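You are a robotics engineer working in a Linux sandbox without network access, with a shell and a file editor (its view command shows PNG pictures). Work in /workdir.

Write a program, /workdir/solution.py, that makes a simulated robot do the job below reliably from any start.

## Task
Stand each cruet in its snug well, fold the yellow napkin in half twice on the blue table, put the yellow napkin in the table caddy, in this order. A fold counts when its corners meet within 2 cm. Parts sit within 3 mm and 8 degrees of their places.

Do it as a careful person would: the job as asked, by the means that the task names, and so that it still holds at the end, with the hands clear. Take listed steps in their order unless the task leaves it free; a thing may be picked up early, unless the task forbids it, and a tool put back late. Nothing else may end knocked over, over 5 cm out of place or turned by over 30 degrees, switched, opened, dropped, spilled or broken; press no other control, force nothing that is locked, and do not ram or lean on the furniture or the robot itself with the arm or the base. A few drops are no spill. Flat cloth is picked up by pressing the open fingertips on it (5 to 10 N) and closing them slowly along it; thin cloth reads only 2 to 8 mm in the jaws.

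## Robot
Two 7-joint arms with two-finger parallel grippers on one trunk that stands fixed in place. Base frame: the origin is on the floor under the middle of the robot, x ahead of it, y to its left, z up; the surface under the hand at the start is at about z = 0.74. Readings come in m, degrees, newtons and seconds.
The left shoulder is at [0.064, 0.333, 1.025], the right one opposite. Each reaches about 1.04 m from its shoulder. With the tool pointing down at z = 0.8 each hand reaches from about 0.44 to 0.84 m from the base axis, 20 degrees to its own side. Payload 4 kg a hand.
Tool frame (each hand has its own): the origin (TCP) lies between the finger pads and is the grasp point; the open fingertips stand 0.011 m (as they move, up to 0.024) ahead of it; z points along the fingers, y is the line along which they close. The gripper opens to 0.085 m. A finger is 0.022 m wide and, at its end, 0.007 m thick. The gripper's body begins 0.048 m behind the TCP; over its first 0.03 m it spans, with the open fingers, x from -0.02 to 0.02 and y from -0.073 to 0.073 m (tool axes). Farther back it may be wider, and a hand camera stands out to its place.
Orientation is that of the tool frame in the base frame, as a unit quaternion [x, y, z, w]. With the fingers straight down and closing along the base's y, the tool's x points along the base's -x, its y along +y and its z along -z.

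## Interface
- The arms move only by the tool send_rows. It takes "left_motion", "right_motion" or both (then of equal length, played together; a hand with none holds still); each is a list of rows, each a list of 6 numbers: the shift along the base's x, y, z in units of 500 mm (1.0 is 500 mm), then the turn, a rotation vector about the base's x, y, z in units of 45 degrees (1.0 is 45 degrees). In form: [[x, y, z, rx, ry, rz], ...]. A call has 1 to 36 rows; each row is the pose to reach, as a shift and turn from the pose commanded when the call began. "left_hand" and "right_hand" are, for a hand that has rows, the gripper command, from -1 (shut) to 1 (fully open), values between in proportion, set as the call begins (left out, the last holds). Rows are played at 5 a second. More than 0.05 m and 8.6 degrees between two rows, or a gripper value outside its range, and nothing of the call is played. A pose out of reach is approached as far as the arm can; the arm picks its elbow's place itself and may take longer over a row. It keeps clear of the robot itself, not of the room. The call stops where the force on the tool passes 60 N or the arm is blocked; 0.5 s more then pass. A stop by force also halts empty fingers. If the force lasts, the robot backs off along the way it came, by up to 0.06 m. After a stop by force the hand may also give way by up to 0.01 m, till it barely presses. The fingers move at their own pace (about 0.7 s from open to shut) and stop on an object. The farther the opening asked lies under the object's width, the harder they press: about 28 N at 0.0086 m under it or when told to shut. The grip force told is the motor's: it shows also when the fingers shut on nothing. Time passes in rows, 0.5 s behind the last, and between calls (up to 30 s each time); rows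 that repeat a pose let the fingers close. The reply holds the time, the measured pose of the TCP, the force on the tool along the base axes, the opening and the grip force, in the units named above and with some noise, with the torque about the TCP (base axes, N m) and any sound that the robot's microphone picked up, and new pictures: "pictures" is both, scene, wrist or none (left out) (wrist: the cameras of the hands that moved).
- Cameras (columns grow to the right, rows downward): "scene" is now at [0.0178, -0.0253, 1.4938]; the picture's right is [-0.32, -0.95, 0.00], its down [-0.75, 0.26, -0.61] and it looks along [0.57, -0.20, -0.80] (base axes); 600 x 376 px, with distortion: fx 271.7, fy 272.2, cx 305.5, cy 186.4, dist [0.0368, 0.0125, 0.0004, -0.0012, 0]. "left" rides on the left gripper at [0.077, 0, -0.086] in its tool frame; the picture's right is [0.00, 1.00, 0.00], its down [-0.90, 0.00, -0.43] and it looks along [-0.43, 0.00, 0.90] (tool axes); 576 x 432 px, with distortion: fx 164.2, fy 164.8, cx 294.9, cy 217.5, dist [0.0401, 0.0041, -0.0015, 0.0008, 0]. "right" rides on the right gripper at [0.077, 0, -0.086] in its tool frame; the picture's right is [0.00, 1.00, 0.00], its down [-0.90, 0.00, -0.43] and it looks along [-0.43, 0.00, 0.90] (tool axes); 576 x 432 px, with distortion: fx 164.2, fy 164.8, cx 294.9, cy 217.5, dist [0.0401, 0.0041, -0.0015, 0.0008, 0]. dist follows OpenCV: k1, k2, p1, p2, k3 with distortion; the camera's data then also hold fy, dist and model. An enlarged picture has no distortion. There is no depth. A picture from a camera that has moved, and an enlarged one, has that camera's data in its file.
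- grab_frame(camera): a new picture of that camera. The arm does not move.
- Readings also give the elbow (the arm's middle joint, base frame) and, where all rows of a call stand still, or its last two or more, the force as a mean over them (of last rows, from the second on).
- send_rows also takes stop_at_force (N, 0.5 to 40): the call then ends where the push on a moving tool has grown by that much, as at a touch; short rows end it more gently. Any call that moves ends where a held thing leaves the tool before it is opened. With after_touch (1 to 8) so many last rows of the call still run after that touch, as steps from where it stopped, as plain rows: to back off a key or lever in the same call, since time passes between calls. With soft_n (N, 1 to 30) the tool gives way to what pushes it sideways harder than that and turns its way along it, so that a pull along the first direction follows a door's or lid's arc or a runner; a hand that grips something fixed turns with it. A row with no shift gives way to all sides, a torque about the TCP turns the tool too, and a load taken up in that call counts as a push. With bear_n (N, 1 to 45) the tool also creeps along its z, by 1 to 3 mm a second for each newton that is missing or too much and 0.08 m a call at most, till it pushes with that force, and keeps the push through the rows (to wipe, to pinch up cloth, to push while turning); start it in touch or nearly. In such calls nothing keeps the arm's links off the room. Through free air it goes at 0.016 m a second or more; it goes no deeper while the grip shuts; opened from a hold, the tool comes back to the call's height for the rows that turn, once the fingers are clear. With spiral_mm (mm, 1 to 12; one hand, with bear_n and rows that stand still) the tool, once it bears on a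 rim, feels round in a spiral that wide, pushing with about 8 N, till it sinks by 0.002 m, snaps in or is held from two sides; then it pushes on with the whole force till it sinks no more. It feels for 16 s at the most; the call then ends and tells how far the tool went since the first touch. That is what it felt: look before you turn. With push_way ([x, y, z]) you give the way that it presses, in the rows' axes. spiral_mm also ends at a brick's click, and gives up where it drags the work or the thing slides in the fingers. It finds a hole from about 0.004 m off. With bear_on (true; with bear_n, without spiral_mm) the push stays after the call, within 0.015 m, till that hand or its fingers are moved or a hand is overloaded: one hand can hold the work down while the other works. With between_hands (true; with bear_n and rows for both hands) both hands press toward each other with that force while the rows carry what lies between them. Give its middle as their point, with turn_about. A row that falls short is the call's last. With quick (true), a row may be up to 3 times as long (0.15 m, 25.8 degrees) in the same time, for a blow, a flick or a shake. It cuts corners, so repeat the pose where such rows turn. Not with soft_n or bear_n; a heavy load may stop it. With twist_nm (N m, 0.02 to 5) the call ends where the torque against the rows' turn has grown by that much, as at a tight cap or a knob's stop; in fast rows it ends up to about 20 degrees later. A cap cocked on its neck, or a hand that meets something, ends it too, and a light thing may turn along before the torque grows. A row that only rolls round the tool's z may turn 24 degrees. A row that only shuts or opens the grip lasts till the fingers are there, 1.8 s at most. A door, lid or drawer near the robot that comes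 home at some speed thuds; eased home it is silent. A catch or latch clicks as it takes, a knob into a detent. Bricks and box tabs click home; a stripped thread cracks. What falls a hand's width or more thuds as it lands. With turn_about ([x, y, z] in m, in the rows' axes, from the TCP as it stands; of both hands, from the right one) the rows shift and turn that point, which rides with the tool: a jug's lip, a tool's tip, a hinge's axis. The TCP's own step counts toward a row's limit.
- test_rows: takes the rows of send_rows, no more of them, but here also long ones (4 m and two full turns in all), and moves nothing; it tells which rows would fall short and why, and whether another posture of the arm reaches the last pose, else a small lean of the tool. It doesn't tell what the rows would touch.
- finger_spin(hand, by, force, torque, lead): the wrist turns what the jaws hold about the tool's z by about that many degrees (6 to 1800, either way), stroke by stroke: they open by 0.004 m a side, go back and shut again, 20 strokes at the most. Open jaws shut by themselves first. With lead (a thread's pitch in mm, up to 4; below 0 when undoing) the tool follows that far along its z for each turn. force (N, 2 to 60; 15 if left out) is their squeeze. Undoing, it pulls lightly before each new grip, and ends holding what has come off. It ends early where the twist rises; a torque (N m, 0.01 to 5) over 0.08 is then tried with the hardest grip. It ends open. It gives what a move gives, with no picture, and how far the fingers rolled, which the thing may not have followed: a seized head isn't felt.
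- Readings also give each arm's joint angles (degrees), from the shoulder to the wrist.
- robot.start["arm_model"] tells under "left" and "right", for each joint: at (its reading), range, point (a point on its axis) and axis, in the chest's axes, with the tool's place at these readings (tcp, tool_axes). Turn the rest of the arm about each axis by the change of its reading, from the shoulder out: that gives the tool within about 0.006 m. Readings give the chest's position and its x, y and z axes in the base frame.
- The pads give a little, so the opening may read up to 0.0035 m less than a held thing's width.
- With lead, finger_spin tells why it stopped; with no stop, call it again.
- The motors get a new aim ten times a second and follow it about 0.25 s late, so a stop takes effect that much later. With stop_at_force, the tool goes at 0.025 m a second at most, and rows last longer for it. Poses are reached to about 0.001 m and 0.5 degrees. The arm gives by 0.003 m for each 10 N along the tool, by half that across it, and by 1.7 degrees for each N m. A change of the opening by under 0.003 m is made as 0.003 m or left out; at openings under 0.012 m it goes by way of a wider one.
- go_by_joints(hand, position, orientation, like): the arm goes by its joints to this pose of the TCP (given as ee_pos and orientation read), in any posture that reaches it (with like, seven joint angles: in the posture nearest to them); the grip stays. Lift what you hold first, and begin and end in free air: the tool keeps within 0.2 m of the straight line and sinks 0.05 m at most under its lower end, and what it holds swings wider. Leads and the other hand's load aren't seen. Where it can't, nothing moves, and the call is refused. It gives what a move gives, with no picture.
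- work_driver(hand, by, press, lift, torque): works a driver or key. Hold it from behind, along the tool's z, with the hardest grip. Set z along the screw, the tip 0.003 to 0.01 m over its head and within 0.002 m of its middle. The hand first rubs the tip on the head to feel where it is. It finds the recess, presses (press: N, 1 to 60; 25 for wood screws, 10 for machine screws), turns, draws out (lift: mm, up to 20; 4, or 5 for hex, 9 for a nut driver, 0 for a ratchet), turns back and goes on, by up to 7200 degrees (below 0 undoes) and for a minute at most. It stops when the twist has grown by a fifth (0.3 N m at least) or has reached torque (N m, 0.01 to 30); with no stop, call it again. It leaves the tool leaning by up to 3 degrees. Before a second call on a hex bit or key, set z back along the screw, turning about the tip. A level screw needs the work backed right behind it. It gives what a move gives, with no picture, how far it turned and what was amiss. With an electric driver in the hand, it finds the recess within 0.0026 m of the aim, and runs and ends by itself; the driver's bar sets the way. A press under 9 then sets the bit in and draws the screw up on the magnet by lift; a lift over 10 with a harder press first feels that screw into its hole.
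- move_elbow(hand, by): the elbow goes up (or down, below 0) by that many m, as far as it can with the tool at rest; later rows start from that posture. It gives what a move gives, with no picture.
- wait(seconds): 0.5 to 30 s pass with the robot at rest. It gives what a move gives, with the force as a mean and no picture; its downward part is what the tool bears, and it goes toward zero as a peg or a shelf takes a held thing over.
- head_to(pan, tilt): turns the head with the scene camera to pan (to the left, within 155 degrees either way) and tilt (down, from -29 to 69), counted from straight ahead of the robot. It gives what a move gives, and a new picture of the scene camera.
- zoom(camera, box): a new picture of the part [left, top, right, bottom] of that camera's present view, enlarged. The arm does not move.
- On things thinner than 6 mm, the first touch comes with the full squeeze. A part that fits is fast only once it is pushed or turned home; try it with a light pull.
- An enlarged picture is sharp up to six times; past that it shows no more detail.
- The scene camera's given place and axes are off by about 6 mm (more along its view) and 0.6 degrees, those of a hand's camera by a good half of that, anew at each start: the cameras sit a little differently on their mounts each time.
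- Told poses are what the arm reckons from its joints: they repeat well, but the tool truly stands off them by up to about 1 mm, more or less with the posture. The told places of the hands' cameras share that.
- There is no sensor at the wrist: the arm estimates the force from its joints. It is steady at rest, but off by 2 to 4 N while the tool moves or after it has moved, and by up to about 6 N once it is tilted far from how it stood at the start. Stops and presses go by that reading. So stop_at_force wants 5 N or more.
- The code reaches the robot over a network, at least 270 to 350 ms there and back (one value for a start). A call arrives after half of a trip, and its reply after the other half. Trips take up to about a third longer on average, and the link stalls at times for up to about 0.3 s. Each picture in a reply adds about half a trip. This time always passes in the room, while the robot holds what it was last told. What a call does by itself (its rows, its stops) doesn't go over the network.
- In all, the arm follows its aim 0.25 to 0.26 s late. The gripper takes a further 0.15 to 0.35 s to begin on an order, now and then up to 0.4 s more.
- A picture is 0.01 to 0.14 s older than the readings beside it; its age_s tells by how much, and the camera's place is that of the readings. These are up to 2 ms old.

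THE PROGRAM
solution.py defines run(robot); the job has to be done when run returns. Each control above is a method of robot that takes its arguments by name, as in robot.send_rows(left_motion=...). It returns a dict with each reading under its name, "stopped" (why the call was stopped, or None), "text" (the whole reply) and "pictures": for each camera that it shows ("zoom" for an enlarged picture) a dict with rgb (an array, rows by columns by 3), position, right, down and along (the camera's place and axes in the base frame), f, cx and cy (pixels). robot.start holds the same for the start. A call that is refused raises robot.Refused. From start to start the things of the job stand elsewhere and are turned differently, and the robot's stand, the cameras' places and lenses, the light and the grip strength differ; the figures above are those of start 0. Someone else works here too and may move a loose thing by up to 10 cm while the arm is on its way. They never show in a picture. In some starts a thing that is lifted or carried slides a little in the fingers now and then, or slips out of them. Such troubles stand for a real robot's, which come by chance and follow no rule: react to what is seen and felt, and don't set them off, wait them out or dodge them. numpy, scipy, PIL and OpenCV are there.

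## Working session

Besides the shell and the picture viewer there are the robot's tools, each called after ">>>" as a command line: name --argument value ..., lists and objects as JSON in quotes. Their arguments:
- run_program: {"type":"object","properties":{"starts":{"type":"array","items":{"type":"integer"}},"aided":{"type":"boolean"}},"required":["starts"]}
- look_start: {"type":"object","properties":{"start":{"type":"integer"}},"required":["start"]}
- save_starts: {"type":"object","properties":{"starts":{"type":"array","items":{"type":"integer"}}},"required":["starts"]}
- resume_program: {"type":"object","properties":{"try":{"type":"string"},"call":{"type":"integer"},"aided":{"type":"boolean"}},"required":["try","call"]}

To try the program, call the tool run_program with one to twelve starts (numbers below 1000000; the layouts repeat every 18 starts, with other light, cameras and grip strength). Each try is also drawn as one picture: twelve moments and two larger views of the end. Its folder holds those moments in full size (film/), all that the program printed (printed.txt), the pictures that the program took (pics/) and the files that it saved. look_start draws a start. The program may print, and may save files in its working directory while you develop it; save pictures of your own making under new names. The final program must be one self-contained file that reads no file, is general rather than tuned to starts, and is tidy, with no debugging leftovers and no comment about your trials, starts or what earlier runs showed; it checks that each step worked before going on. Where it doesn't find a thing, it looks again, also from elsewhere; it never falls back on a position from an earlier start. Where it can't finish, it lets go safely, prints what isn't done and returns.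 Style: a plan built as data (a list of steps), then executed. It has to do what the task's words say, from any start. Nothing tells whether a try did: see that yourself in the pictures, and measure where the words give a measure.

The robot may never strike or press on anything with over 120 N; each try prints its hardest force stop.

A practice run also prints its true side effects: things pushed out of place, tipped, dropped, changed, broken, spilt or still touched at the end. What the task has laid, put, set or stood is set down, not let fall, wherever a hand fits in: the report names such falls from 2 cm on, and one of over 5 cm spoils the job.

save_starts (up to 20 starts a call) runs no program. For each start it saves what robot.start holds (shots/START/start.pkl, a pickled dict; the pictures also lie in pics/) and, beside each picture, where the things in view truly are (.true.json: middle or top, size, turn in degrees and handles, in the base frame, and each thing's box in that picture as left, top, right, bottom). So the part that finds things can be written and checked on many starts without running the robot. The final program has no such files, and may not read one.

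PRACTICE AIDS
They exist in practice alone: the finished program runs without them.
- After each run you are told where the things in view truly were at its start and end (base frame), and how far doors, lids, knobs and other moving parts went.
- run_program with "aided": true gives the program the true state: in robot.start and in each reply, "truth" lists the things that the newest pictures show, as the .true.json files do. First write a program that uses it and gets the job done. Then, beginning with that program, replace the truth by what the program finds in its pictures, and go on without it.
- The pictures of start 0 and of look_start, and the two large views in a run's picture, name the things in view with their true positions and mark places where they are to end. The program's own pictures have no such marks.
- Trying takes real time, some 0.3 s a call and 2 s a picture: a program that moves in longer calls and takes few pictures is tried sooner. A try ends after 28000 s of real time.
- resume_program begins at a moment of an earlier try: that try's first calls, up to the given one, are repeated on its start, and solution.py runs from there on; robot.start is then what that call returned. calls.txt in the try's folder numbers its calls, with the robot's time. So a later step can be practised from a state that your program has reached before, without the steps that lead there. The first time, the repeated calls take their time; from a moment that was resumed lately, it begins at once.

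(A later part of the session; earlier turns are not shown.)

```bash
cd /workdir && cat src/cloth.py
```

```text
# ---------------------------------------------------------------- sliding the napkin on the table

OVERHANG = 0.017
BEST_LEAN = -4.5
PRESS = dict(bear_n=6, push_way=[0, 0, -1])


def view_from_above(job, middle):
    park(job, "left")
    target = job.edge.point((0.21, middle))
    job.rig.swing("right", viewpoint(target, 0.38, job.edge.yaw, 11))
    return job.rig.look("right", target, 0.27)


def view_napkin(job):
    """The napkin in its lane, as the right hand's camera sees it from above."""
    view = view_from_above(job, job.lane)
    job.edge = fit_edge(view, job.edge, job.lane) or job.edge
    return Napkin(view, job.edge, job.lane)


def find_napkin(job):
    """Find the table's edge, the napkin, and the lane between the other things in which to fold it."""
    job.edge = job.edge or near_edge(job.table)
    DEV.tag = "find"  #dbg
    job.lane = Napkin(view_table(job), job.edge, job.edge.place(job.table.mean(0))[1]).middle[1]
    right, left = view_napkin(job).room()
    job.lane = float(np.clip((right + left) / 2, left - SIDE / 2 - 0.035, left - SIDE / 2 - 0.012))
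    DEV.log("R lane", job.edge, right, left, job.lane)  #dbg
    job.rig.turn_head(job.edge.point((0.15, job.lane)))


def lead(job, *stages, **options):
    """Lead the hands through stages, each a pose for every hand, and check that they got there."""
    rig = job.rig
    stopped = rig.follow({hand: [stage[hand] for stage in stages] for hand in stages[0]}, **options)
    if not stopped and 0.003 < max(norm(rig.pose(hand)[0] - p) for hand, (p, _) in stages[-1].items()) < 0.015:
        stopped = rig.follow({hand: [pose] for hand, pose in stages[-1].items()}, **options)
    for hand, pose in stages[-1].items():
        if not rig.arrived(hand, pose, 0.008):
            raise Failure(f"the {hand} hand did not get to its place: {stopped or 'out of reach'}")


def stay(job, hands, **options):
    return job.rig.follow({hand: [job.rig.pose(hand)] for hand in hands}, **options)


def shifted(poses, by):
    return {hand: (p + by, r) for hand, (p, r) in poses.items()}


def rise(job, hands):
    job.rig.follow({hand: [raised(job.rig.pose(hand), FREE_Z)] for hand in hands}, hold=0)


def hover(job, poses):
    """Bring these hands over their poses, and the other one out of the way."""
    park(job, *(hand for hand in HANDS if hand not in poses))
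    for hand in HANDS[::-1]:
        if hand in poses and not job.rig.swing(hand, raised(poses[hand], FREE_Z)):
            raise Failure(f"the {hand} hand does not get over the napkin")


def pressing(point, yaw, tilt=0, gap=0.0):
    """The pose in which the fingertips just touch `point` from above."""
    turn = tool(yaw, tilt)
    return point + UP * 0.011 * np.sin(np.radians(tilt)) - turn.apply(UP * tip_reach(gap)), turn


def press_and_lead(job, stages, gap):
    """Press the fingertips on the napkin in the first stage, and slide it through the others."""
    rig, start = job.rig, stages[0]
    hover(job, start)
    lead(job, shifted(start, UP * 0.03), start, grip=gap, hold=2)
    stay(job, start, **PRESS)
    sunk = {hand: UP * (rig.pose(hand)[0] - start[hand][0])[2] for hand in start}
    rig.follow({hand: [(stage[hand][0] + sunk[hand], stage[hand][1]) for stage in stages[1:]] for hand in start},
               step=0.011, hold=0, **PRESS)
    rise(job, start)


def fingertip_poses(job, hand, points, gap=0.0):
    """Poses for pressing on these points in turn, as upright as the reach allows and clear of the cruets."""
    arm, spheres, posts, options = job.rig.arms[hand], hand_spheres(gap), job.posts(), []
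    for turn in (0, 15, -15, 30, -30, 45, -45):
        yaw = arm.bearing(points[0]) + turn
        for tilt in range(0, 56, 2):
            poses = [pressing(point, yaw, tilt, gap) for point in points]
            if all(arm.stretch(raised(pose, z)) < WRIST_REACH - 0.01 for pose in poses for z in (TABLE_Z, FREE_Z)):
                room = min(clearance(pose, spheres, posts) for pose in poses)
                options.append((min(room, 0.015) - abs(turn) * 1e-5, room, poses))
                break
    _, room, poses = max(options, key=lambda option: option[0], default=(0, -1.0, None))
    DEV.log("R tips", hand, round(room, 3))  #dbg
    if room < 0:
        raise Failure(f"the {hand} hand has no free way to the napkin")
    return poses


def drag(job, ways):
    """Drag points of the napkin with shut fingertips; `ways` gives each hand its two places."""
    poses = {hand: fingertip_poses(job, hand, job.edge.point(places, 0.004)) for hand, places in ways.items()}
    press_and_lead(job, [dict(zip(poses, stage)) for stage in zip(*poses.values())], 0.0)


def slide(job, way, height=0.004):
    """Shift and turn the whole napkin under the right hand's open fingertips, through (place, angle)."""
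    press_and_lead(job, [{"right": pressing(job.edge.point(place, height), job.edge.yaw + angle, gap=FULL_GAP)}
                         for place, angle in way], FULL_GAP)


def stretch_diagonal(job, napkin):
    """Hold the near left corner and draw the far right one away, which opens the folds and undoes a shear."""
    corners = napkin.near_corners()
    angle = side_of(corners)[1]
    inward, right = toward(angle), toward(angle - 90)
    held = corners[0] + 0.025 * (inward + right)
    far = napkin.outline[(napkin.outline @ (inward + right)).argmax()] - 0.02 * inward - 0.035 * right
    length = max(0.393, norm(far - held) + 0.008 + 0.003 * min(napkin.lean() - BEST_LEAN, 5))
    DEV.log("R stretch", DEV.mm(held), DEV.mm(far), DEV.mm([norm(far - held), length]))  #dbg
    drag(job, {"left": [held, held], "right": [far, held + length * toward(angle - 44)]})


def spread_napkin(job):
    """Draw the napkin out square, with its near side straight and a little over the table's edge.

    What hangs over the edge droops and looks too short, so the last pull is measured on the table.
    """
    pulled, stretches = False, 0
    for _ in range(12):
        DEV.tag = "spread"  #dbg
        napkin = view_napkin(job)
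        corners = napkin.near_corners()
        nearest, farthest = corners[:, 0].min(), corners[:, 0].max()
        DEV.log("R spread", round(napkin.lean(), 1), DEV.corners(job, corners))  #dbg
        staged = farthest < 0.05 and farthest - nearest < 0.03 and abs(corners[:, 1].mean() - job.lane) < 0.025
        if pulled and -0.026 < nearest < -0.009 and farthest < 0:
            return napkin
        if staged and (not stretches or napkin.lean() > BEST_LEAN + 2 and stretches < 3):
            stretch_diagonal(job, napkin)
            pulled, stretches = False, stretches + 1
        elif corners[0][0] > 0.11:
            along = corners[0][1] - 0.07
            drag(job, {"right": [(napkin.near_side(along) + 0.014, along), (0.055, job.lane + SIDE / 2 - 0.07)]})
        else:
            pulled = staged and nearest > -0.008
            across, span = unit(corners[0] - corners[1]), min(norm(corners[0] - corners[1]) + 0.004, SIDE)
            inward, goal = np.array([across[1], -across[0]]), 0.04 + (-OVERHANG if pulled else 0.015)
            drag(job, {hand: [corner + 0.04 * inward - side * 0.025 * across, (goal, job.lane + side * (span / 2 - 0.025))]
                       for hand, corner, side in zip(HANDS, corners, (1, -1))})
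    raise Failure("the napkin's near side does not come to lie along the table's edge")


def turn_strip(job):
    """Turn the once folded napkin clockwise until one of its ends faces the robot."""
    DEV.tag = "turn"  #dbg
    napkin = view_napkin(job)
    if abs(np.sin(np.radians(napkin.angle))) < 0.3:
        return
    angle, way = (napkin.angle - 20) % 180 - 70, []
    for share in np.linspace(0, 1, 7):
        turned = np.radians(90 * share)
        clear = 0.01 + SIDE / 2 * np.sin(turned) + SIDE / 4 * np.cos(turned) if share else 0
        place = (max(napkin.middle[0], clear), napkin.middle[1] + (job.lane - napkin.middle[1]) * share)
        way.append((place, angle + (-90 - angle) * share))
    slide(job, way)


def bring_to_edge(job, overhang, press_at, height):
    """Slide the folded napkin until its near side lies square to the table's edge and hangs over it."""
    pulled = False
    for _ in range(6):
        DEV.tag = "edge"  #dbg
        napkin = view_napkin(job)
        corners = napkin.near_corners()
        ends = np.array([(napkin.near_side(along), along) for along in corners[:, 1] + [-0.02, 0.02]])
        DEV.log("R edge", DEV.mm(ends), DEV.corners(job, corners))  #dbg
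        if pulled and np.abs(ends[:, 0] + min(overhang, 0.02)).max() < 0.008:
            return napkin
        pulled = ends[:, 0].min() > -0.008
        middle, angle = side_of(ends)
        goal = (press_at + (-overhang if pulled else 0.02), job.lane)
        slide(job, [(middle + toward(angle) * press_at, angle), (goal, 0)], height)
    raise Failure("the napkin does not come to lie at the table's edge")


# ---------------------------------------------------------------- holding and folding the napkin

LANDING = 0.035
Fold = namedtuple("Fold", "yaws width allowance largest")
FIRST_FOLD = Fold(yaws=(-20, 32), width=SIDE - 0.002, allowance=(-0.006, 0.003), largest=(0.378, 0.19))
SECOND_FOLD = Fold(yaws=(-35, 45), width=0.0, allowance=(0.0, 0.0), largest=(0.205, 0.195))


def facing(tip, yaw, pitch=35):
    """The pose in which the shut fingers end at `tip`, one above the other."""
    turn = tool(yaw, 90 - pitch, 270)
    return tip - turn.apply(UP * tip_reach(0)), turn


class Hold:
    """Hands that hold one side of the napkin, and move as one with that side.

    A stage tells where the middle of that side is: its place, its height, and how it is turned and tipped forward.
    """

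    def __init__(self, job, poses, corners, height, length):
        self.job, self.length = job, length
        middle, angle = side_of(corners)
        start, back = job.edge.point(middle, height), Rotation.from_euler("z", -job.edge.yaw - angle, degrees=True)
        self.grips = {hand: (back.apply(p - start), back * r) for hand, (p, r) in poses.items()}

    def widen(self, by):
        self.grips = {hand: (p + heading(90) * np.sign(p[1]) * by / 2, r) for hand, (p, r) in self.grips.items()}

    def at(self, place, height, angle=0, dip=0):
        turn = Rotation.from_euler("ZY", [self.job.edge.yaw + angle, dip], degrees=True)
        return {hand: (self.job.edge.point(place, height) + turn.apply(p), turn * r) for hand, (p, r) in self.grips.items()}

    def laying(self, end, angle, floor=0.0, dip=0):
        """Stages that lay the hanging napkin down flat, pointing along `angle`, with the held side at `end`."""
        way = ((self.length - 0.045, self.length + 0.14, 30), (self.length - 0.045, self.length + 0.02, 30),
               (self.length - 0.045, self.length - 0.007, 30), (self.length - 0.08, self.length - 0.037, 25),
               (0.025, 0.06, 20), (0.0, 0.02, 20))
        return [self.at(end + toward(angle) * ahead, floor + height, angle, tip + dip) for ahead, height, tip in way]

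    def firm(self):
        return [self.job.rig.gap(hand) > 0.0007 for hand in self.grips]

    def lead(self, *stages, **options):
        lead(self.job, *stages, **options)
        DEV.log("R hold", [self.job.rig.gap(hand) for hand in self.grips])  #dbg
        if not all(self.firm()):
            raise Failure("the napkin slipped out of the fingers")

    def release(self, gap=0.016, back=0.035, lift=0.006):
        rig, paths = self.job.rig, {}
        stay(self.job, self.grips, grip=gap)
        self.job.hold = None
        for hand in self.grips:
            p, r = rig.pose(hand)
            paths[hand] = [(p - unit(at_height(r.apply(UP), 0)) * back + UP * lift, r)]
        rig.follow(paths, step=0.01, hold=0)
        rise(self.job, self.grips)

    def lay_back(self):
        """Lay the napkin down in its lane as it lay before, and let go."""
        rig = self.job.rig
        if any(self.firm()):
            stages = self.laying(np.array([0.04, self.job.lane]), 0)
            rig.follow({hand: [raised(rig.pose(hand), stages[0][hand][0][2])] + [stage[hand] for stage in stages]
                        for hand in self.grips}, step=0.02, hold=2)
        self.release(0.022)


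def view_lane(job):
    DEV.tag += "H"  #dbg
    return job.rig.look("scene", job.edge.point((0.15, job.lane)), 0.3)


def align_head(job, napkin):
    """The table's edge as the head camera sees it, shifted so that its places agree with the hand camera's."""
    view = view_lane(job)
    edge = fit_edge(view, job.edge, job.lane) or job.edge
    along = (Napkin(view, edge, job.lane, depth=0.11).near_corners() - napkin.near_corners())[0, 1]
    job.head_edge = Edge(*edge.point((0, along))[:2], edge.yaw)


def has_moved(job, napkin):
    """Whether the head camera now sees the table's blue where the napkin lay."""
    rgb, seen = job.head_edge.chart(job.lane).draw(view_lane(job), TABLE_Z)
    inner = cv2.erode(napkin.mask.astype(np.uint8), disc(0.014 / napkin.chart.cell)) > 0
    DEV.log("R bare", (inner & seen & (blueness(rgb) > 0.15)).sum())  #dbg
    return (inner & seen & (blueness(rgb) > 0.15)).sum() * napkin.chart.cell ** 2 > 0.001


def take_overhang(job, napkin, grips):
    """Take the overhanging side by its faces; `grips` gives each hand its place along the edge and its yaw."""
    rig, edge, height, poses, before = job.rig, job.edge, 0.009, {}, {}
    for hand, (along, yaw) in grips.items():
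        tip = edge.point((0.002 - 0.011 * abs(np.sin(np.radians(yaw))), along), height)
        poses[hand] = facing(tip, edge.yaw + yaw)
        before[hand] = facing(tip - heading(edge.yaw + yaw) * 0.04, edge.yaw + yaw)
    align_head(job, napkin)
    hover(job, before)
    lead(job, before, grip=0.07, step=0.035)
    if has_moved(job, napkin):
        raise Failure("the napkin no longer lies where it lay")
    corners = napkin.near_corners()
    corners[:, 0] = np.minimum(corners[:, 0], 0.003 - OVERHANG)
    job.hold = Hold(job, poses, corners, height, SIDE if napkin.length > 0.75 * SIDE else SIDE / 2)
    lead(job, poses, step=0.012, hold=2, stop_at_force=10)
    stay(job, poses, grip=0.025, hold=0)
    stay(job, poses, grip=0.0, hold=0)
    DEV.log("R taken", [rig.gap(hand) for hand in poses], DEV.corners(job, napkin.near_corners()))  #dbg
    if not all(job.hold.firm()):
        job.hold.release(0.07, lift=0.0)
        raise Failure("the napkin's side was not caught")
    job.hold.lead(job.hold.at(corners.mean(0), 0.05), step=0.02, hold=0)
    return job.hold


def fold_over(job, napkin, fold):
    """Hang the napkin up by its near side, draw its far side onto the table, and lay the near side on it."""
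    corners, lane = napkin.near_corners(), job.lane
    width = norm(corners[0] - corners[1])
    hold = take_overhang(job, napkin, {hand: (corner[1] - side * 0.0225, yaw)
                                       for hand, corner, side, yaw in zip(HANDS, corners, (1, -1), fold.yaws)})
    wider = np.clip(fold.width - width, 0, 0.02)
    hold.widen(wider)
    hold.lead(hold.at((0.02, lane), 0.2, dip=15), hold.at((0.02, lane), 0.37, dip=25), hold.at((-0.06, lane), 0.37, dip=25),
              step=0.025, hold=2)
    DEV.snap(job, "hang")  #dbg
    hold.lead(hold.at((-0.05, lane), 0.14, dip=25), hold.at((LANDING + 0.2, lane), 0.14), step=0.02, hold=2)
    lower = Napkin(view_lane(job), job.head_edge, lane, depth=0.13).near_corners()
    DEV.log("R lower", DEV.corners(job, lower))  #dbg
    if abs(norm(lower[0] - lower[1]) - width - wider) > 0.04 or np.ptp(lower[:, 0]) > 0.045:
        raise Failure("the napkin's far side has not come to lie straight")
    goal = np.array([lower[:, 0].mean(), lower[0, 1] - (width + wider) / 2]) + fold.allowance
    hold.lead(*(hold.at(goal + INWARD * ahead, height) for ahead, height in ((0.15, 0.15), (0.04, 0.06), (0, 0.024), (0, 0.014))),
              step=0.013, hold=2)
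    DEV.snap(job, "laid")  #dbg
    hold.release()


def fold_once(job):
    napkin = spread_napkin(job)
    DEV.tag = "f1"  #dbg
    fold_over(job, napkin, FIRST_FOLD)


def fold_again(job):
    napkin = bring_to_edge(job, 0.02, 0.12, 0.004)
    DEV.tag = "f2"  #dbg
    fold_over(job, napkin, SECOND_FOLD)


def check_fold(job, fold):
    """A fold whose corners do not meet shows as an outline that is too large."""
    DEV.tag = "done"  #dbg
    napkin = view_napkin(job)
    DEV.folded(job, napkin)  #dbg
    if napkin.length > fold.largest[0] or napkin.width > fold.largest[1]:
        raise Failure(f"the folded napkin measures {napkin.length * 1000:.0f} by {napkin.width * 1000:.0f} mm")


# ---------------------------------------------------------------- putting the napkin in the caddy

BAY_ACROSS, BAY_SIZE = -0.034, np.array([0.286, 0.22])


def bay(job):
    """The place of the middle of the caddy's open compartment."""
    return job.edge.place(job.caddy.point(0, BAY_ACROSS, 0))


def update_caddy(job, view):
    """Find the caddy in a hand camera's picture; returns how far it is from where it was thought to be."""
    caddy, score = spot_caddy(view, Chart.around(job.caddy, 0.32, 0.002), job.caddy.yaw + np.arange(-21, 22, 1.5))
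    DEV.log("R caddy", np.array(caddy) - job.caddy, round(score, 2))  #dbg
    if score < 0.5:
        raise Failure("the caddy is not in sight")
    moved, job.caddy = norm(np.array(caddy[:2]) - job.caddy[:2]), caddy
    return moved


def plan_laying(job, hold):
    """The stages that lay the napkin in the caddy from the side that leaves the hand most room."""
    arm, spheres, posts, options = job.rig.arms["left"], hand_spheres(0.022), job.posts(), []
    for angle in wrap(job.caddy.yaw - job.edge.yaw + np.arange(0, 360, 90)):
        for dip in (0, 12, 24):
            stages = hold.laying(bay(job) - toward(angle) * 0.075, angle, CADDY_FLOOR - TABLE_Z, dip)
            poses = [stage["left"] for stage in stages]
            poses.append((poses[-1][0] - heading(job.edge.yaw + angle) * 0.025 + UP * 0.02, poses[-1][1]))
            if all(0.3 < arm.stretch(pose) < WRIST_REACH for pose in poses) and all(arm.solve(poses[i]) is not None for i in (0, -1)):
                room = min(clearance(pose, spheres, posts) for pose in poses)
                options.append((min(room, 0.015) - 3e-5 * abs(angle) - 1e-4 * dip, room, stages))
                DEV.log("R option", round(angle), dip, round(room, 3))  #dbg
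    _, room, stages = max(options, key=lambda option: option[0], default=(0, -1.0, None))
    if room < 0.002:
        raise Failure("the hand has no free way into the caddy")
    return stages


def put_in_caddy(job):
    find_caddy(job)
    job.lane = min(job.lane + 0.08, view_napkin(job).room()[1] - SIDE / 4 - 0.03)
    napkin = bring_to_edge(job, 0.026, 0.075, 0.01)
    DEV.tag = "f3"  #dbg
    middle = napkin.near_corners().mean(0)
    hold = take_overhang(job, napkin, {"left": (middle[1], -18)})
    hold.lead(hold.at(middle + INWARD * 0.08, 0.16, dip=15), hold.at(middle + INWARD * 0.1, hold.length + 0.15, dip=30), step=0.015)
    for _ in range(4):
        stages = plan_laying(job, hold)
        hold.lead(stages[0], step=0.025, hold=3)
        DEV.tag = "over"  #dbg
        if update_caddy(job, job.rig.look("left", at_height(job.caddy, CADDY_TOP), 0.3)) > 0.03:
            continue
        stages = plan_laying(job, hold)
        hold.lead(*stages[:2], step=0.02, hold=2)
        if update_caddy(job, job.rig.look("left", at_height(job.caddy, CADDY_TOP), 0.3)) < 0.012:
            hold.lead(*stages[2:], step=0.012, hold=2)
            DEV.snap(job, "laid")  #dbg
            hold.release(0.022, 0.025, 0.02)
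            return
        hold.lead(stages[0], step=0.025)
    raise Failure("the caddy does not stay in its place")


def check_caddy(job):
    """See that the napkin lies within the caddy's open compartment, and slide it in if it rests on the rim."""
    for _ in range(3):
        DEV.tag = "incaddy"  #dbg
        view = view_from_above(job, bay(job)[1])
        update_caddy(job, view)
        napkin = Napkin(view, job.edge, bay(job)[1], 0.018)
        axes = toward(job.caddy.yaw - job.edge.yaw + np.array([0, 90]))
        low, high = np.percentile((napkin.outline - bay(job)) @ axes.T, (2, 98), 0)
        DEV.folded(job, napkin); DEV.log("R bay", DEV.mm(low), DEV.mm(high))  #dbg
        if np.all(np.maximum(-low, high) < BAY_SIZE / 2 + 0.004):
            return
        if norm(napkin.middle - bay(job)) > 0.09 or napkin.length > 0.23:
            break
        points = job.edge.point([napkin.middle, napkin.middle - (low + high) / 2 @ axes], 0.018)
        press_and_lead(job, [{"left": pose} for pose in fingertip_poses(job, "left", points)], 0.0)
    raise Failure("the napkin does not lie within the caddy")
```

```bash
cd /workdir && cat src/cruets.py src/main.py src/dev.py
```

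```text
# ---------------------------------------------------------------- what is known, and looking

PARKED = {"left": (np.array([0.32, 0.42, 1.10]), tool(20, 0)), "right": (np.array([0.33, -0.72, 1.08]), tool(-50, 0))}
TRAY_FLOOR = 0.746


class Job:
    """The robot and what it has found out about the table."""

    def __init__(self, robot):
        self.rig = Rig(robot)
        self.table = None
        self.caddy = None
        self.stances = {}
        self.seated = set()
        self.last_seen = []
        self.held = None
        self.edge = None
        self.head_edge = None
        self.lane = None
        self.hold = None

    def on_table(self, point):
        """How far inside the table's outline a point lies."""
        return cv2.pointPolygonTest(self.table, (float(point[0]), float(point[1])), True)

    def standing(self, cruet):
        return Stance(self.caddy.well(cruet), UP) if cruet in self.seated else self.stances[cruet]

    def posts(self, but=None):
        """The cruets as upright cylinders: rows of x, y, radius and height of the top."""
        return np.array([post for cruet in self.stances if cruet != but
                         for post in posts_of(cruet, self.standing(cruet))]).reshape(-1, 4)


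def posts_of(cruet, stance):
    corners = profile(cruet)[2:-1]
    if stance.axis[2] < 0.7:
        return [(*(stance.foot + stance.axis * h)[:2], cruet.diameter / 2, stance.foot[2] + cruet.diameter / 2)
                for h in np.arange(0.005, cruet.height, 0.01)]
    steps = [(r, h) for low, high in zip(corners, corners[1:]) for r, h in np.linspace(low, high, 3)]
    return [(*stance.foot[:2], r, stance.foot[2] + h) for r, h in steps]


def park(job, *hands):
    for hand in hands:
        if not job.rig.arrived(hand, PARKED[hand], 0.03):
            job.rig.swing(hand, PARKED[hand])


def view_table(job):
    """The head camera's picture of the whole table, with both arms out of the way."""
    park(job, *HANDS)
    DEV.tag = "table"  #dbg
    return job.rig.look("scene", at_height(job.table.mean(0), TABLE_Z), 0.6)


def find_table(job):
    park(job, *HANDS)
    for pan in (0, -45, 45):
        job.rig.turn_head(heading(pan) * 0.7 + UP * TABLE_Z)
        DEV.tag = "room"  #dbg
        job.table = spot_table(job.rig.look("scene", heading(pan) * 0.7 + UP * TABLE_Z, 2.0))
        if job.table is not None:
            job.rig.turn_head(at_height((job.table.min(0) + job.table.max(0)) / 2, TABLE_Z) * [0.85, 1, 1])
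            outline_now = spot_table(view_table(job))
            job.table = job.table if outline_now is None else outline_now
            return
    raise Failure("no blue table is in sight")


def find_caddy(job):
    """Find the caddy roughly, with the head camera."""
    yaws = np.arange(0, 360, 3) if job.caddy is None else job.caddy.yaw + np.arange(-45, 46, 2)
    caddy, score = spot_caddy(view_table(job), Chart(job.table.min(0) - 0.1, job.table.max(0) + 0.1, 0.003), yaws)
    DEV.log("caddy", caddy, score)  #dbg
    if score < 0.7:
        raise Failure("the caddy is not in sight")
    job.caddy = caddy


def view_wells(job, tilt=45, roll=180, distance=0.26):
    middle = job.caddy.point(0, WELL_ROW, CADDY_TOP)
    job.rig.swing("right", viewpoint(middle, distance, job.rig.arms["right"].bearing(middle), tilt, roll))
    DEV.tag = "wells"  #dbg
    return job.rig.look("right", middle, 0.17)


def measure_wells(job):
    """Look at the wells from four sides, for the caddy's place and the right camera's true mounting."""
    find_caddy(job)
    job.rig.camera_errors["right"] = np.zeros(6)
    views = [view_wells(job, *angles) for angles in ((45, 100, 0.28), (58, 180, 0.36), (45, 260, 0.28), (40, 180, 0.28))]
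    guess, _ = spot_caddy(views[-1], Chart.around(job.caddy, 0.2, 0.002), job.caddy.yaw + np.arange(-6, 7, 1.5))
    caddy, error, share = fit_caddy(views, guess, CRUETS, True, (0.005, 0.005, 0.003, 0.002, 0.001))
    DEV.log("calibrated", caddy, error * 1000, share)  #dbg
    if share < 0.55:
        raise Failure("the views of the wells do not agree")
    job.caddy, job.rig.camera_errors["right"] = caddy, error


def track_caddy(job, view, cruet):
    """Bring the caddy's place up to date from a close view; tells whether the cruet's well was seen."""
    for wide in (False, True):
        guess = job.caddy
        if wide:
            guess, _ = spot_caddy(view, Chart.around(guess, 0.3, 0.002), guess.yaw + np.arange(-20, 21, 1.5))
        caddy = fit_caddy([view], guess, CRUETS)[0]
        caddy, _, share = fit_caddy([view], caddy, [cruet], spans=(0.001,))
        DEV.log("track", wide, np.array(caddy) - job.caddy, share)  #dbg
        if share > 0.5:
            job.caddy = caddy
            return True
    return False


def ground_under(views, cruet, foot):
    """The height of what a cruet stands on: the blue table, or else a tray."""
    ring = at_height(foot, TABLE_Z) + heading(np.arange(0, 360, 15)) * (cruet.diameter / 2 + 0.003)
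    blue = np.mean([blueness(sample(view.rgb, view.pixels(ring)[None])) > 0.05 for view in views])
    return TABLE_Z if blue > 0.25 else TRAY_FLOOR


def survey(job, cruets, spot):
    """Look at a spot from three sides with the right hand, and note which of the cruets are there."""
    rig, spot = job.rig, at_height(spot, 0.77)
    views = []
    for turn, tilt in ((-40, 28), (0, 15), (40, 28)):
        rig.swing("right", viewpoint(spot, 0.36, rig.arms["right"].bearing(spot) + turn, tilt))
        DEV.tag = "survey"  #dbg
        views.append(rig.look("right", spot, 0.22))
    matches = [(score, cruet, stance) for cruet in cruets
               for score, stance in spot_cruet(views, cruet, Chart.around(spot, 0.23, 0.002), TABLE_Z + 0.004)]
    for score, cruet, stance in sorted(matches, key=lambda match: -match[0]):
        crowded = any(norm(job.standing(other).foot - stance.foot) < (other.diameter + cruet.diameter) / 2
                      for other in job.stances)
        if cruet in job.stances or crowded or score < 0.55 or job.on_table(stance.foot) < -0.02:
            continue
        foot = at_height(stance.foot, ground_under(views, cruet, stance.foot))
        stance, share = fit_cruet(views, cruet, Stance(foot, UP), (0.003, 0.003, 0.0002), 0.02)
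        DEV.log("found", cruet.name, round(score, 2), stance.foot, round(share, 2), DEV.off(cruet, stance))  #dbg
        if share > 0.55:
            job.stances[cruet] = stance


def find_cruets(job, spots=()):
    """Find all cruets whose place is not known: first at the given spots, then where the head sees a likeness."""
    spots, searched = list(spots), []
    for _ in range(4):
        missing = [cruet for cruet in CRUETS if cruet not in job.stances]
        if not missing:
            return
        if not spots:
            view, chart = view_table(job), Chart(job.table.min(0), job.table.max(0), 0.003)
            hints = [[stance.foot for _, stance in spot_cruet([view], cruet, chart, TABLE_Z, count=12)
                      if all(norm((stance.foot - old)[:2]) > 0.1 for old in searched)] for cruet in missing]
            hints = np.array([places[0] for places in hints if places])
            if not len(hints):
                break
            hints = hints[norm(hints - hints[norm(hints[:, None] - hints).sum(1).argmin()]) < 0.3]
            spots = [(hints.min(0) + hints.max(0)) / 2]
        searched.append(spots.pop(0))
        survey(job, missing, searched[-1])
    missing = [cruet.name for cruet in CRUETS if cruet not in job.stances]
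    if missing:
        raise Failure("not found: " + ", ".join(missing))


# ---------------------------------------------------------------- standing the cruets in their wells

GRASP_HEIGHT = 0.048
PICK_PLAY, PLACE_PLAY = 0.014, 0.006
Carry = namedtuple("Carry", "merit room tilt pick_yaw place_yaw")


def hand_spheres(gap):
    """The hand as spheres in the tool frame: rows of x, y, z and radius."""
    half, tip = gap / 2, tip_reach(gap)
    links = ((0.007, 0.004, 0.004, 0.005), (0.007, 0.004, 0.014, 0.005), (0.007, 0.004, 0.024, 0.005),
             (0.005, 0.007, 0.034, 0.009), (0.009, 0.008, 0.047, 0.011), (0.004, 0.022, 0.050, 0.010))
    finger = [(side * x, half + y, tip - back, r) for x, y, back, r in links for side in (1, -1)]
    finger += [(0, half / 2 + 0.042, -0.058, 0.013), (0, 0.058, -0.08, 0.014)]
    body = [(0, 0, z, 0.04) for z in (-0.10, -0.13)] + [(0, 0, z, 0.048) for z in (-0.17, -0.21, -0.26, -0.31)]
    camera = [(0.08, y, -0.10, 0.03) for y in (-0.02, 0, 0.02)]
    return np.array(finger + [(x, -y, z, r) for x, y, z, r in finger] + body + camera)


def clearance(pose, spheres, posts):
    """The least distance between spheres that ride on the tool and upright cylinders."""
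    if not len(posts):
        return 1.0
    centres = (pose[0] + pose[1].apply(spheres[:, :3]))[:, None]
    beside, above = norm(centres[..., :2] - posts[:, :2]) - posts[:, 2], centres[..., 2] - posts[:, 3]
    distance = np.hypot(np.maximum(beside, 0), np.maximum(above, 0)) + np.minimum(np.maximum(beside, above), 0)
    return float((distance - spheres[:, 3:]).min())


def best_heading(arm, point, tilt, gap, posts):
    """The roomiest way to reach a point at this tilt, as (merit, room, yaw)."""
    spheres, options = hand_spheres(gap), []
    for turn in range(-80, 81, 10):
        yaw = arm.bearing(point) + turn
        if 0.30 < arm.stretch((point, tool(yaw, tilt))) < WRIST_REACH - 0.005:
            room = clearance((point, tool(yaw, tilt)), spheres, posts)
            options.append((min(room, 0.012) - abs(turn) * 3e-5, room, yaw))
    for merit, room, yaw in sorted(options, reverse=True):
        postures = [arm.solve((point + UP * lift, tool(yaw, tilt))) for lift in (0, 0.12)]
        if all(joints is not None for joints in postures):
            straight_wrist = max(0, 25 - min(joints[5] for joints in postures))
            return merit - 1e-4 * straight_wrist, room, yaw
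    return -1.0, -1.0, 0.0


def plan_carry(job, cruet):
    """The tilt and the two headings that leave the hand most room at the cruet and at its well."""
    arm, posts, options = job.rig.arms["right"], job.posts(cruet), []
    for tilt in range(30 if cruet.necked else 14, 56, 8):
        pick = best_heading(arm, job.stances[cruet].foot + UP * GRASP_HEIGHT, tilt, cruet.diameter + PICK_PLAY, posts)
        place = best_heading(arm, job.caddy.well(cruet) + UP * GRASP_HEIGHT, tilt, cruet.diameter + PLACE_PLAY, posts)
        merit = min(pick[0], place[0]) + 0.3 * max(pick[0], place[0]) - tilt * 2e-5
        options.append(Carry(merit, min(pick[1], place[1]), tilt, pick[2], place[2]))
    return max(options)


def next_cruet(job):
    """Narrow ones first, so that no tall one stands beside the next well, unless one is hemmed in."""
    rooms = {}
    for cruet in CRUETS:
        if cruet not in job.seated and max(rooms.values(), default=0) < 0.005:
            rooms[cruet] = plan_carry(job, cruet).room
    return max(rooms, key=rooms.get)


def sight_cruet(job, cruet, stance, within):
    """Look for a cruet within some distance of where it should stand; returns its stance or None."""
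    view = job.rig.look("right", stance.foot + UP * cruet.height / 2, 0.07 + within)
    for score, match in spot_cruet([view], cruet, Chart.around(stance.foot, within, 0.001), stance.foot[2], count=2):
        match, share = fit_cruet([view], cruet, match, (0.003, 0.003, 0.0001), 0.02)
        DEV.log("sight", cruet.name, round(score, 2), round(share, 2), (match.foot - stance.foot) * 1000, DEV.off(cruet, match))  #dbg
        if score > 0.4 and share > 0.6:
            return match
    return None


def refit_cruet(job, cruet, stance):
    """The cruet's exact stance from right above it, or None if it is not there."""
    view = job.rig.look("right", stance.foot + UP * cruet.height * 0.7, 0.05)
    match, share = fit_cruet([view], cruet, stance, (0.003, 0.003, 0.0001), 0.02, (0.004, 0.003, 0.002, 0.001))
    DEV.log("refit", cruet.name, round(share, 2), (match.foot - stance.foot) * 1000, DEV.off(cruet, match))  #dbg
    return match if share > 0.5 and norm(match.foot - stance.foot) < 0.006 else None


def lose(job, cruet, spot, why):
    """Note that a cruet has to be looked for, and give up this attempt."""
    job.stances.pop(cruet, None)
    job.held, job.last_seen = None, [spot]
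    raise Failure(f"the {cruet.name} cruet {why}")


def pick_cruet(job, cruet):
    """Grasp a standing cruet, and note where its foot is from the TCP, in tool axes."""
    rig, stance = job.rig, job.stances[cruet]
    carry = plan_carry(job, cruet)
    DEV.log("PLAN", cruet.name, carry); DEV.tag = cruet.name + "_hover"  #dbg
    if carry.room < -0.002:
        raise Failure(f"there is no room for the hand at the {cruet.name} cruet")
    turn = tool(carry.pick_yaw, carry.tilt)
    rig.swing("right", viewpoint(stance.foot + UP * 0.03, 0.30, carry.pick_yaw, min(carry.tilt, 25)))
    rig.grip("right", FULL_GAP)
    stance = sight_cruet(job, cruet, stance, 0.01) or lose(job, cruet, stance.foot, "is no longer where it stood")
    over = (stance.foot + UP * (cruet.height + 0.03), turn)
    rig.move("right", raised(over, 0.90), over, grip=cruet.diameter + PICK_PLAY)
    DEV.tag = cruet.name + "_near"  #dbg
    if not rig.arrived("right", over):
        raise Failure(f"the hand does not get over the {cruet.name} cruet")
    stance = refit_cruet(job, cruet, stance) or lose(job, cruet, stance.foot, "is no longer where it stood")
    job.stances[cruet] = stance
    grasp = (stance.foot + UP * GRASP_HEIGHT, turn)
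    rig.move("right", raised(grasp, over[0][2]), grasp, step=0.02, stop_at_force=9)
    DEV.tag = cruet.name + "_open"  #dbg
    if not rig.arrived("right", grasp) or refit_cruet(job, cruet, stance) is None:
        lose(job, cruet, stance.foot, "is not between the fingers")
    rig.grip("right", 0.0)
    if abs(rig.gap("right") - cruet.diameter + 0.0007) > 0.002:
        gap = rig.gap("right")
        rig.grip("right", cruet.diameter + PICK_PLAY)
        lose(job, cruet, stance.foot, f"was not grasped: the fingers read {gap * 1000:.0f} mm")
    DEV.tag = cruet.name + "_held"  #dbg
    stance = refit_cruet(job, cruet, stance) or stance
    p, r = rig.pose("right")
    job.held = cruet, r.inv().apply(stance.foot - p)
    return carry


def holds(job, cruet):
    return job.rig.gap("right") > cruet.diameter - 0.005


def carry_cruet(job, cruet, goal):
    """Take the held cruet to above `goal`, no higher than the other cruets make it necessary."""
    rig, start, posts = job.rig, job.rig.pose("right"), job.posts(cruet)
    load = np.r_[start[1].inv().apply(UP * (cruet.diameter / 2 - GRASP_HEIGHT - 0.015)), cruet.diameter / 2]
    spheres, turn = np.vstack([hand_spheres(cruet.diameter), load]), (goal[1] * start[1].inv()).as_rotvec()
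    for z in np.arange(0.86, 0.95, 0.01):
        way = [(at_height(start[0] + (goal[0] - start[0]) * s, z), Rotation.from_rotvec(turn * s) * start[1])
               for s in np.linspace(0, 1, 40)]
        if min(clearance(pose, spheres, posts) for pose in way) > 0.008:
            break
    stopped = rig.move("right", way[0], way[-1], step=0.035, hold=2)
    if stopped:
        rig.call("wait", seconds=1.0)
    if not holds(job, cruet):
        lose(job, cruet, rig.pose("right")[0], "slipped out of the fingers")
    if not rig.arrived("right", way[-1], 0.01):
        rig.swing("right", way[-1])


def lower_cruet(job, cruet, foot, turn, offset):
    """Lower the held cruet until it bears; returns how far above `foot` it stopped, but for any slide."""
    rig, goal = job.rig, foot - turn.apply(offset)
    rig.move("right", (at_height(goal, rig.pose("right")[0][2]), turn), (goal + UP * 0.045, turn), step=0.03, hold=2)
    drift = at_height(rig.pose("right")[0] - goal, 0)
    if norm(drift) > 0.003:
        raise Failure(f"the hand does not get the {cruet.name} cruet over its place")
    rig.move("right", (goal + UP * 0.04, turn), (goal - UP * 0.004, turn), step=0.01, stop_at_force=9)
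    return rig.pose("right")[0][2] - goal[2]


def release_cruet(job, cruet):
    job.rig.grip("right", cruet.diameter + PLACE_PLAY)
    job.held = None
    job.rig.move("right", raised(job.rig.pose("right"), CADDY_FLOOR + cruet.height + 0.05), step=0.03, hold=0)


def insert_cruet(job, cruet, carry, offset):
    """Bring the held cruet to its well and push it home; tells whether it went in."""
    rig, turn = job.rig, tool(carry.place_yaw, carry.tilt)
    for back in (0.07, 0.12, 0.04, 0.10):
        before = job.caddy.well(cruet)
        carry_cruet(job, cruet, (before - heading(carry.place_yaw) * (back + 0.002 * max(0, 40 - carry.tilt)), turn))
        DEV.tag = cruet.name + "_well"  #dbg
        if track_caddy(job, rig.look("right", at_height(before, CADDY_TOP), 0.09 if back == 0.07 else 0.2), cruet):
            if norm(job.caddy.well(cruet) - before) < 0.02:
                break
    else:
        return False
    well = job.caddy.well(cruet)
    left = lower_cruet(job, cruet, well, turn, offset)
    DEV.log("LOWERED", cruet.name, round(left, 4))  #dbg
    down = dict(hold=2, bear_n=10, push_way=[0, 0, -1])
    if left > 0.0155:
        rig.shift("right", np.zeros(3), spiral_mm=5, **down)
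    elif left > 0.002:
        rig.shift("right", np.zeros(3), soft_n=4, **dict(down, hold=8))
    p, r = rig.pose("right")
    DEV.log("SEAT", cruet.name, (p + r.apply(offset) - well) * 1000)  #dbg
    if not holds(job, cruet):
        lose(job, cruet, p, "slipped out of the fingers")
    stands_at = (p + r.apply(offset))[2] - well[2]
    return stands_at < 0.0155 or left - stands_at > 0.012


def set_cruet_aside(job):
    """Stand the held cruet on the caddy's floor, from where it can be grasped afresh."""
    cruet, offset = job.held
    spot, turn = job.caddy.point(0, -0.02, CADDY_FLOOR), job.rig.pose("right")[1]
    carry_cruet(job, cruet, (spot, turn))
    lower_cruet(job, cruet, spot, turn, offset)
    release_cruet(job, cruet)
    job.stances[cruet] = Stance(spot, UP)
    find_caddy(job)


def stand_next_cruet(job):
    rig = job.rig
    find_cruets(job, job.last_seen)
    cruet = next_cruet(job)
    carry = pick_cruet(job, cruet)
    if not insert_cruet(job, cruet, carry, job.held[1]):
        raise Failure(f"the {cruet.name} cruet did not go into its well")
    p, r = rig.pose("right")
    stance = Stance(at_height(p + r.apply(job.held[1]), CADDY_FLOOR), UP)
    release_cruet(job, cruet)
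    rig.move("right", raised(viewpoint(stance.foot + UP * 0.04, 0.22, carry.place_yaw, 32), 0.90), grip=FULL_GAP)
    DEV.tag = cruet.name + "_stood"  #dbg
    if sight_cruet(job, cruet, stance, 0.005) is None:
        lose(job, cruet, stance.foot, "is not seen in its well")
    job.seated.add(cruet)


# ---------------------------------------------------------------- the plan

Step = namedtuple("Step", "goal action arguments attempts")


def build_plan():
    return [
        Step("find the blue table", find_table, (), 2),
        Step("find the caddy and its wells", measure_wells, (), 3),
        Step("find the cruets", find_cruets, (), 2),
        *(Step(f"stand cruet {number} of {len(CRUETS)} in its well", stand_next_cruet, (), 6)
          for number in range(1, len(CRUETS) + 1)),
        Step("find the napkin", find_napkin, (), 3),
        Step("fold the napkin in half", fold_once, (), 4),
        Step("check the first fold", check_fold, (FIRST_FOLD,), 2),
        Step("turn the folded napkin", turn_strip, (), 3),
        Step("fold the napkin in half again", fold_again, (), 4),
        Step("check the second fold", check_fold, (SECOND_FOLD,), 2),
        Step("put the napkin in the caddy", put_in_caddy, (), 4),
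        Step("check the napkin in the caddy", check_caddy, (), 2),
        Step("take the hands away", park, HANDS, 2),
    ]


def let_go(job):
    """Set down whatever the hands hold, and lift them clear of the table."""
    if job.hold is not None:
        job.hold.lay_back()
    if job.held is not None:
        set_cruet_aside(job)
    rise(job, HANDS)


def perform(job, step):
    """Try a step until it works or its attempts are used up; tells whether it worked."""
    troubles = (Failure, job.rig.robot.Refused)
    for _ in range(step.attempts):
        try:
            step.action(job, *step.arguments)
            return True
        except troubles as trouble:
            print(f"{step.goal}: {trouble}")
            DEV.log("R FAIL", step.goal, trouble)  #dbg
        try:
            let_go(job)
        except troubles as trouble:
            print(f"while letting go: {trouble}")
    return False


def run(robot):
    job, plan = Job(robot), build_plan()
    DEV.truth(robot.start)  #dbg
    for index, step in enumerate(plan):
        if not perform(job, step):
            print("Not done: " + "; ".join(left.goal for left in plan[index:]))
            return
    print("Done: the cruets stand in their wells and the folded napkin lies in the caddy.")

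import pickle, os
np.set_printoptions(precision=4, suppress=True, linewidth=200)
class Dev:
    def __init__(s): s.f=None; s.T={}; s.n=0; s.tag=''; s.last=None
    def log(s,*a):
        if s.f is None: s.f=open('log.txt','w')
        print(*a,file=s.f,flush=True)
    def truth(s,r):
        for t in r.get('truth') or []:
            if 'centre' in t: s.T[t['name']]=t
    def off(s,c,st):
        t=s.T.get(c.name+' cruet')
        return '' if t is None else f"err {((st.foot+st.axis*c.height/2-t['centre'])*1000).round(1)}"
    def called(s,rig,name,args,r):
        s.n+=1; s.truth(r)
        if name=='zoom':
            p=dict(r['pictures']['zoom']); p['rgb']=cv2.imencode('.png',p['rgb'][...,::-1])[1]
            pickle.dump(dict(pic=p,cam=args['camera'],tag=s.tag,err=rig.camera_errors[args['camera']].copy(),truth=r.get('truth'),
                state={k:v for k,v in rig.state.items() if k not in('pictures','text','truth','arm_model')}),open(f'v{s.n:03d}_{s.tag}.pkl','wb'))
            s.log(s.n,'zoom',args['camera'],s.tag); return
        hs=[h for h in HANDS if h+'_motion' in args or args.get('hand')==h]
        st=rig.state
        s.log(s.n,name,'t',st['time'],{k:v for k,v in args.items() if 'motion' not in k and k not in('position','orientation','like')},
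              *[f"{h} {st[h+'_ee_pos']} F {st[h+'_contact_force']} gap {st[h+'_finger_gap']} q {[round(x) for x in st[h+'_joint angles']]}" for h in hs],'STOP '+r['stopped'] if r.get('stopped') else '')
        extra=[l for l in r.get('text','').split('\n') if l.strip() and not l.startswith(('left','right','time','chest','head','truth','stopped'))]
        if extra: s.log('     ',' | '.join(extra)[:400])
DEV=Dev()
def load_view(f,corrected=True):
    d=pickle.load(open(f,'rb')); p=dict(d['pic']); p['rgb']=np.ascontiguousarray(cv2.imdecode(p['rgb'],1)[...,::-1])
    v=Rig.view_of(p); v=v.corrected(d['err']) if corrected else v
    v.d=d; return v
import re
def start_no(): return int(re.findall(r'start(\d+)', os.getcwd())[-1])
def mm(v): return (np.array(v) * 1000).round().astype(int).tolist()
def own(job):
    c = np.array(DEV.T['yellow napkin']['own_corners']); return np.c_[job.edge.place(c), c[:, 2] - 0.74]
def spread(c): return mm(max(norm(a - b) for a in c for b in c))
def _corners(job, c):
    if 'yellow napkin' not in DEV.T: return mm(c)
    return f"{mm(c)} true {mm(own(job))}"
def _snap(job, tag):
    if 'yellow napkin' not in DEV.T: return
    old = DEV.tag; DEV.tag = old + tag; job.rig.look('scene', job.edge.point((0.15, job.lane)), 0.3); DEV.tag = old; DEV.log('R', tag, mm(own(job)))
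def _napkin(n):
    if not DEV.save: return
    im = np.ascontiguousarray(n.rgb[..., ::-1] * n.seen[..., None]); cv2.drawContours(im, cv2.findContours(n.mask.astype(np.uint8), 0, 1)[0], -1, (0, 0, 255), 1)
    im[60, ::4] = (0, 255, 0); cv2.imwrite(f'n{DEV.n:03d}_{DEV.tag}.jpg', im[::-1, ::-1])
DEV.corners = _corners; DEV.snap = _snap; DEV.mm = mm; DEV.napkin = _napkin; DEV.save = 'start' in os.getcwd()
def _folded(job, n):
    t = ''
    if 'yellow napkin' in DEV.T:
        c = own(job); t = f"c1-c0 {mm(c[1] - c[0])} c2-c3 {mm(c[2] - c[3])}" + (f" c3-c0 {mm(c[3] - c[0])} spread {spread(c)}" if n.length < 0.26 else '')
    print('fold', mm([n.length, n.width]), t); DEV.log('R fold', mm([n.length, n.width]), t)
DEV.folded = _folded
```

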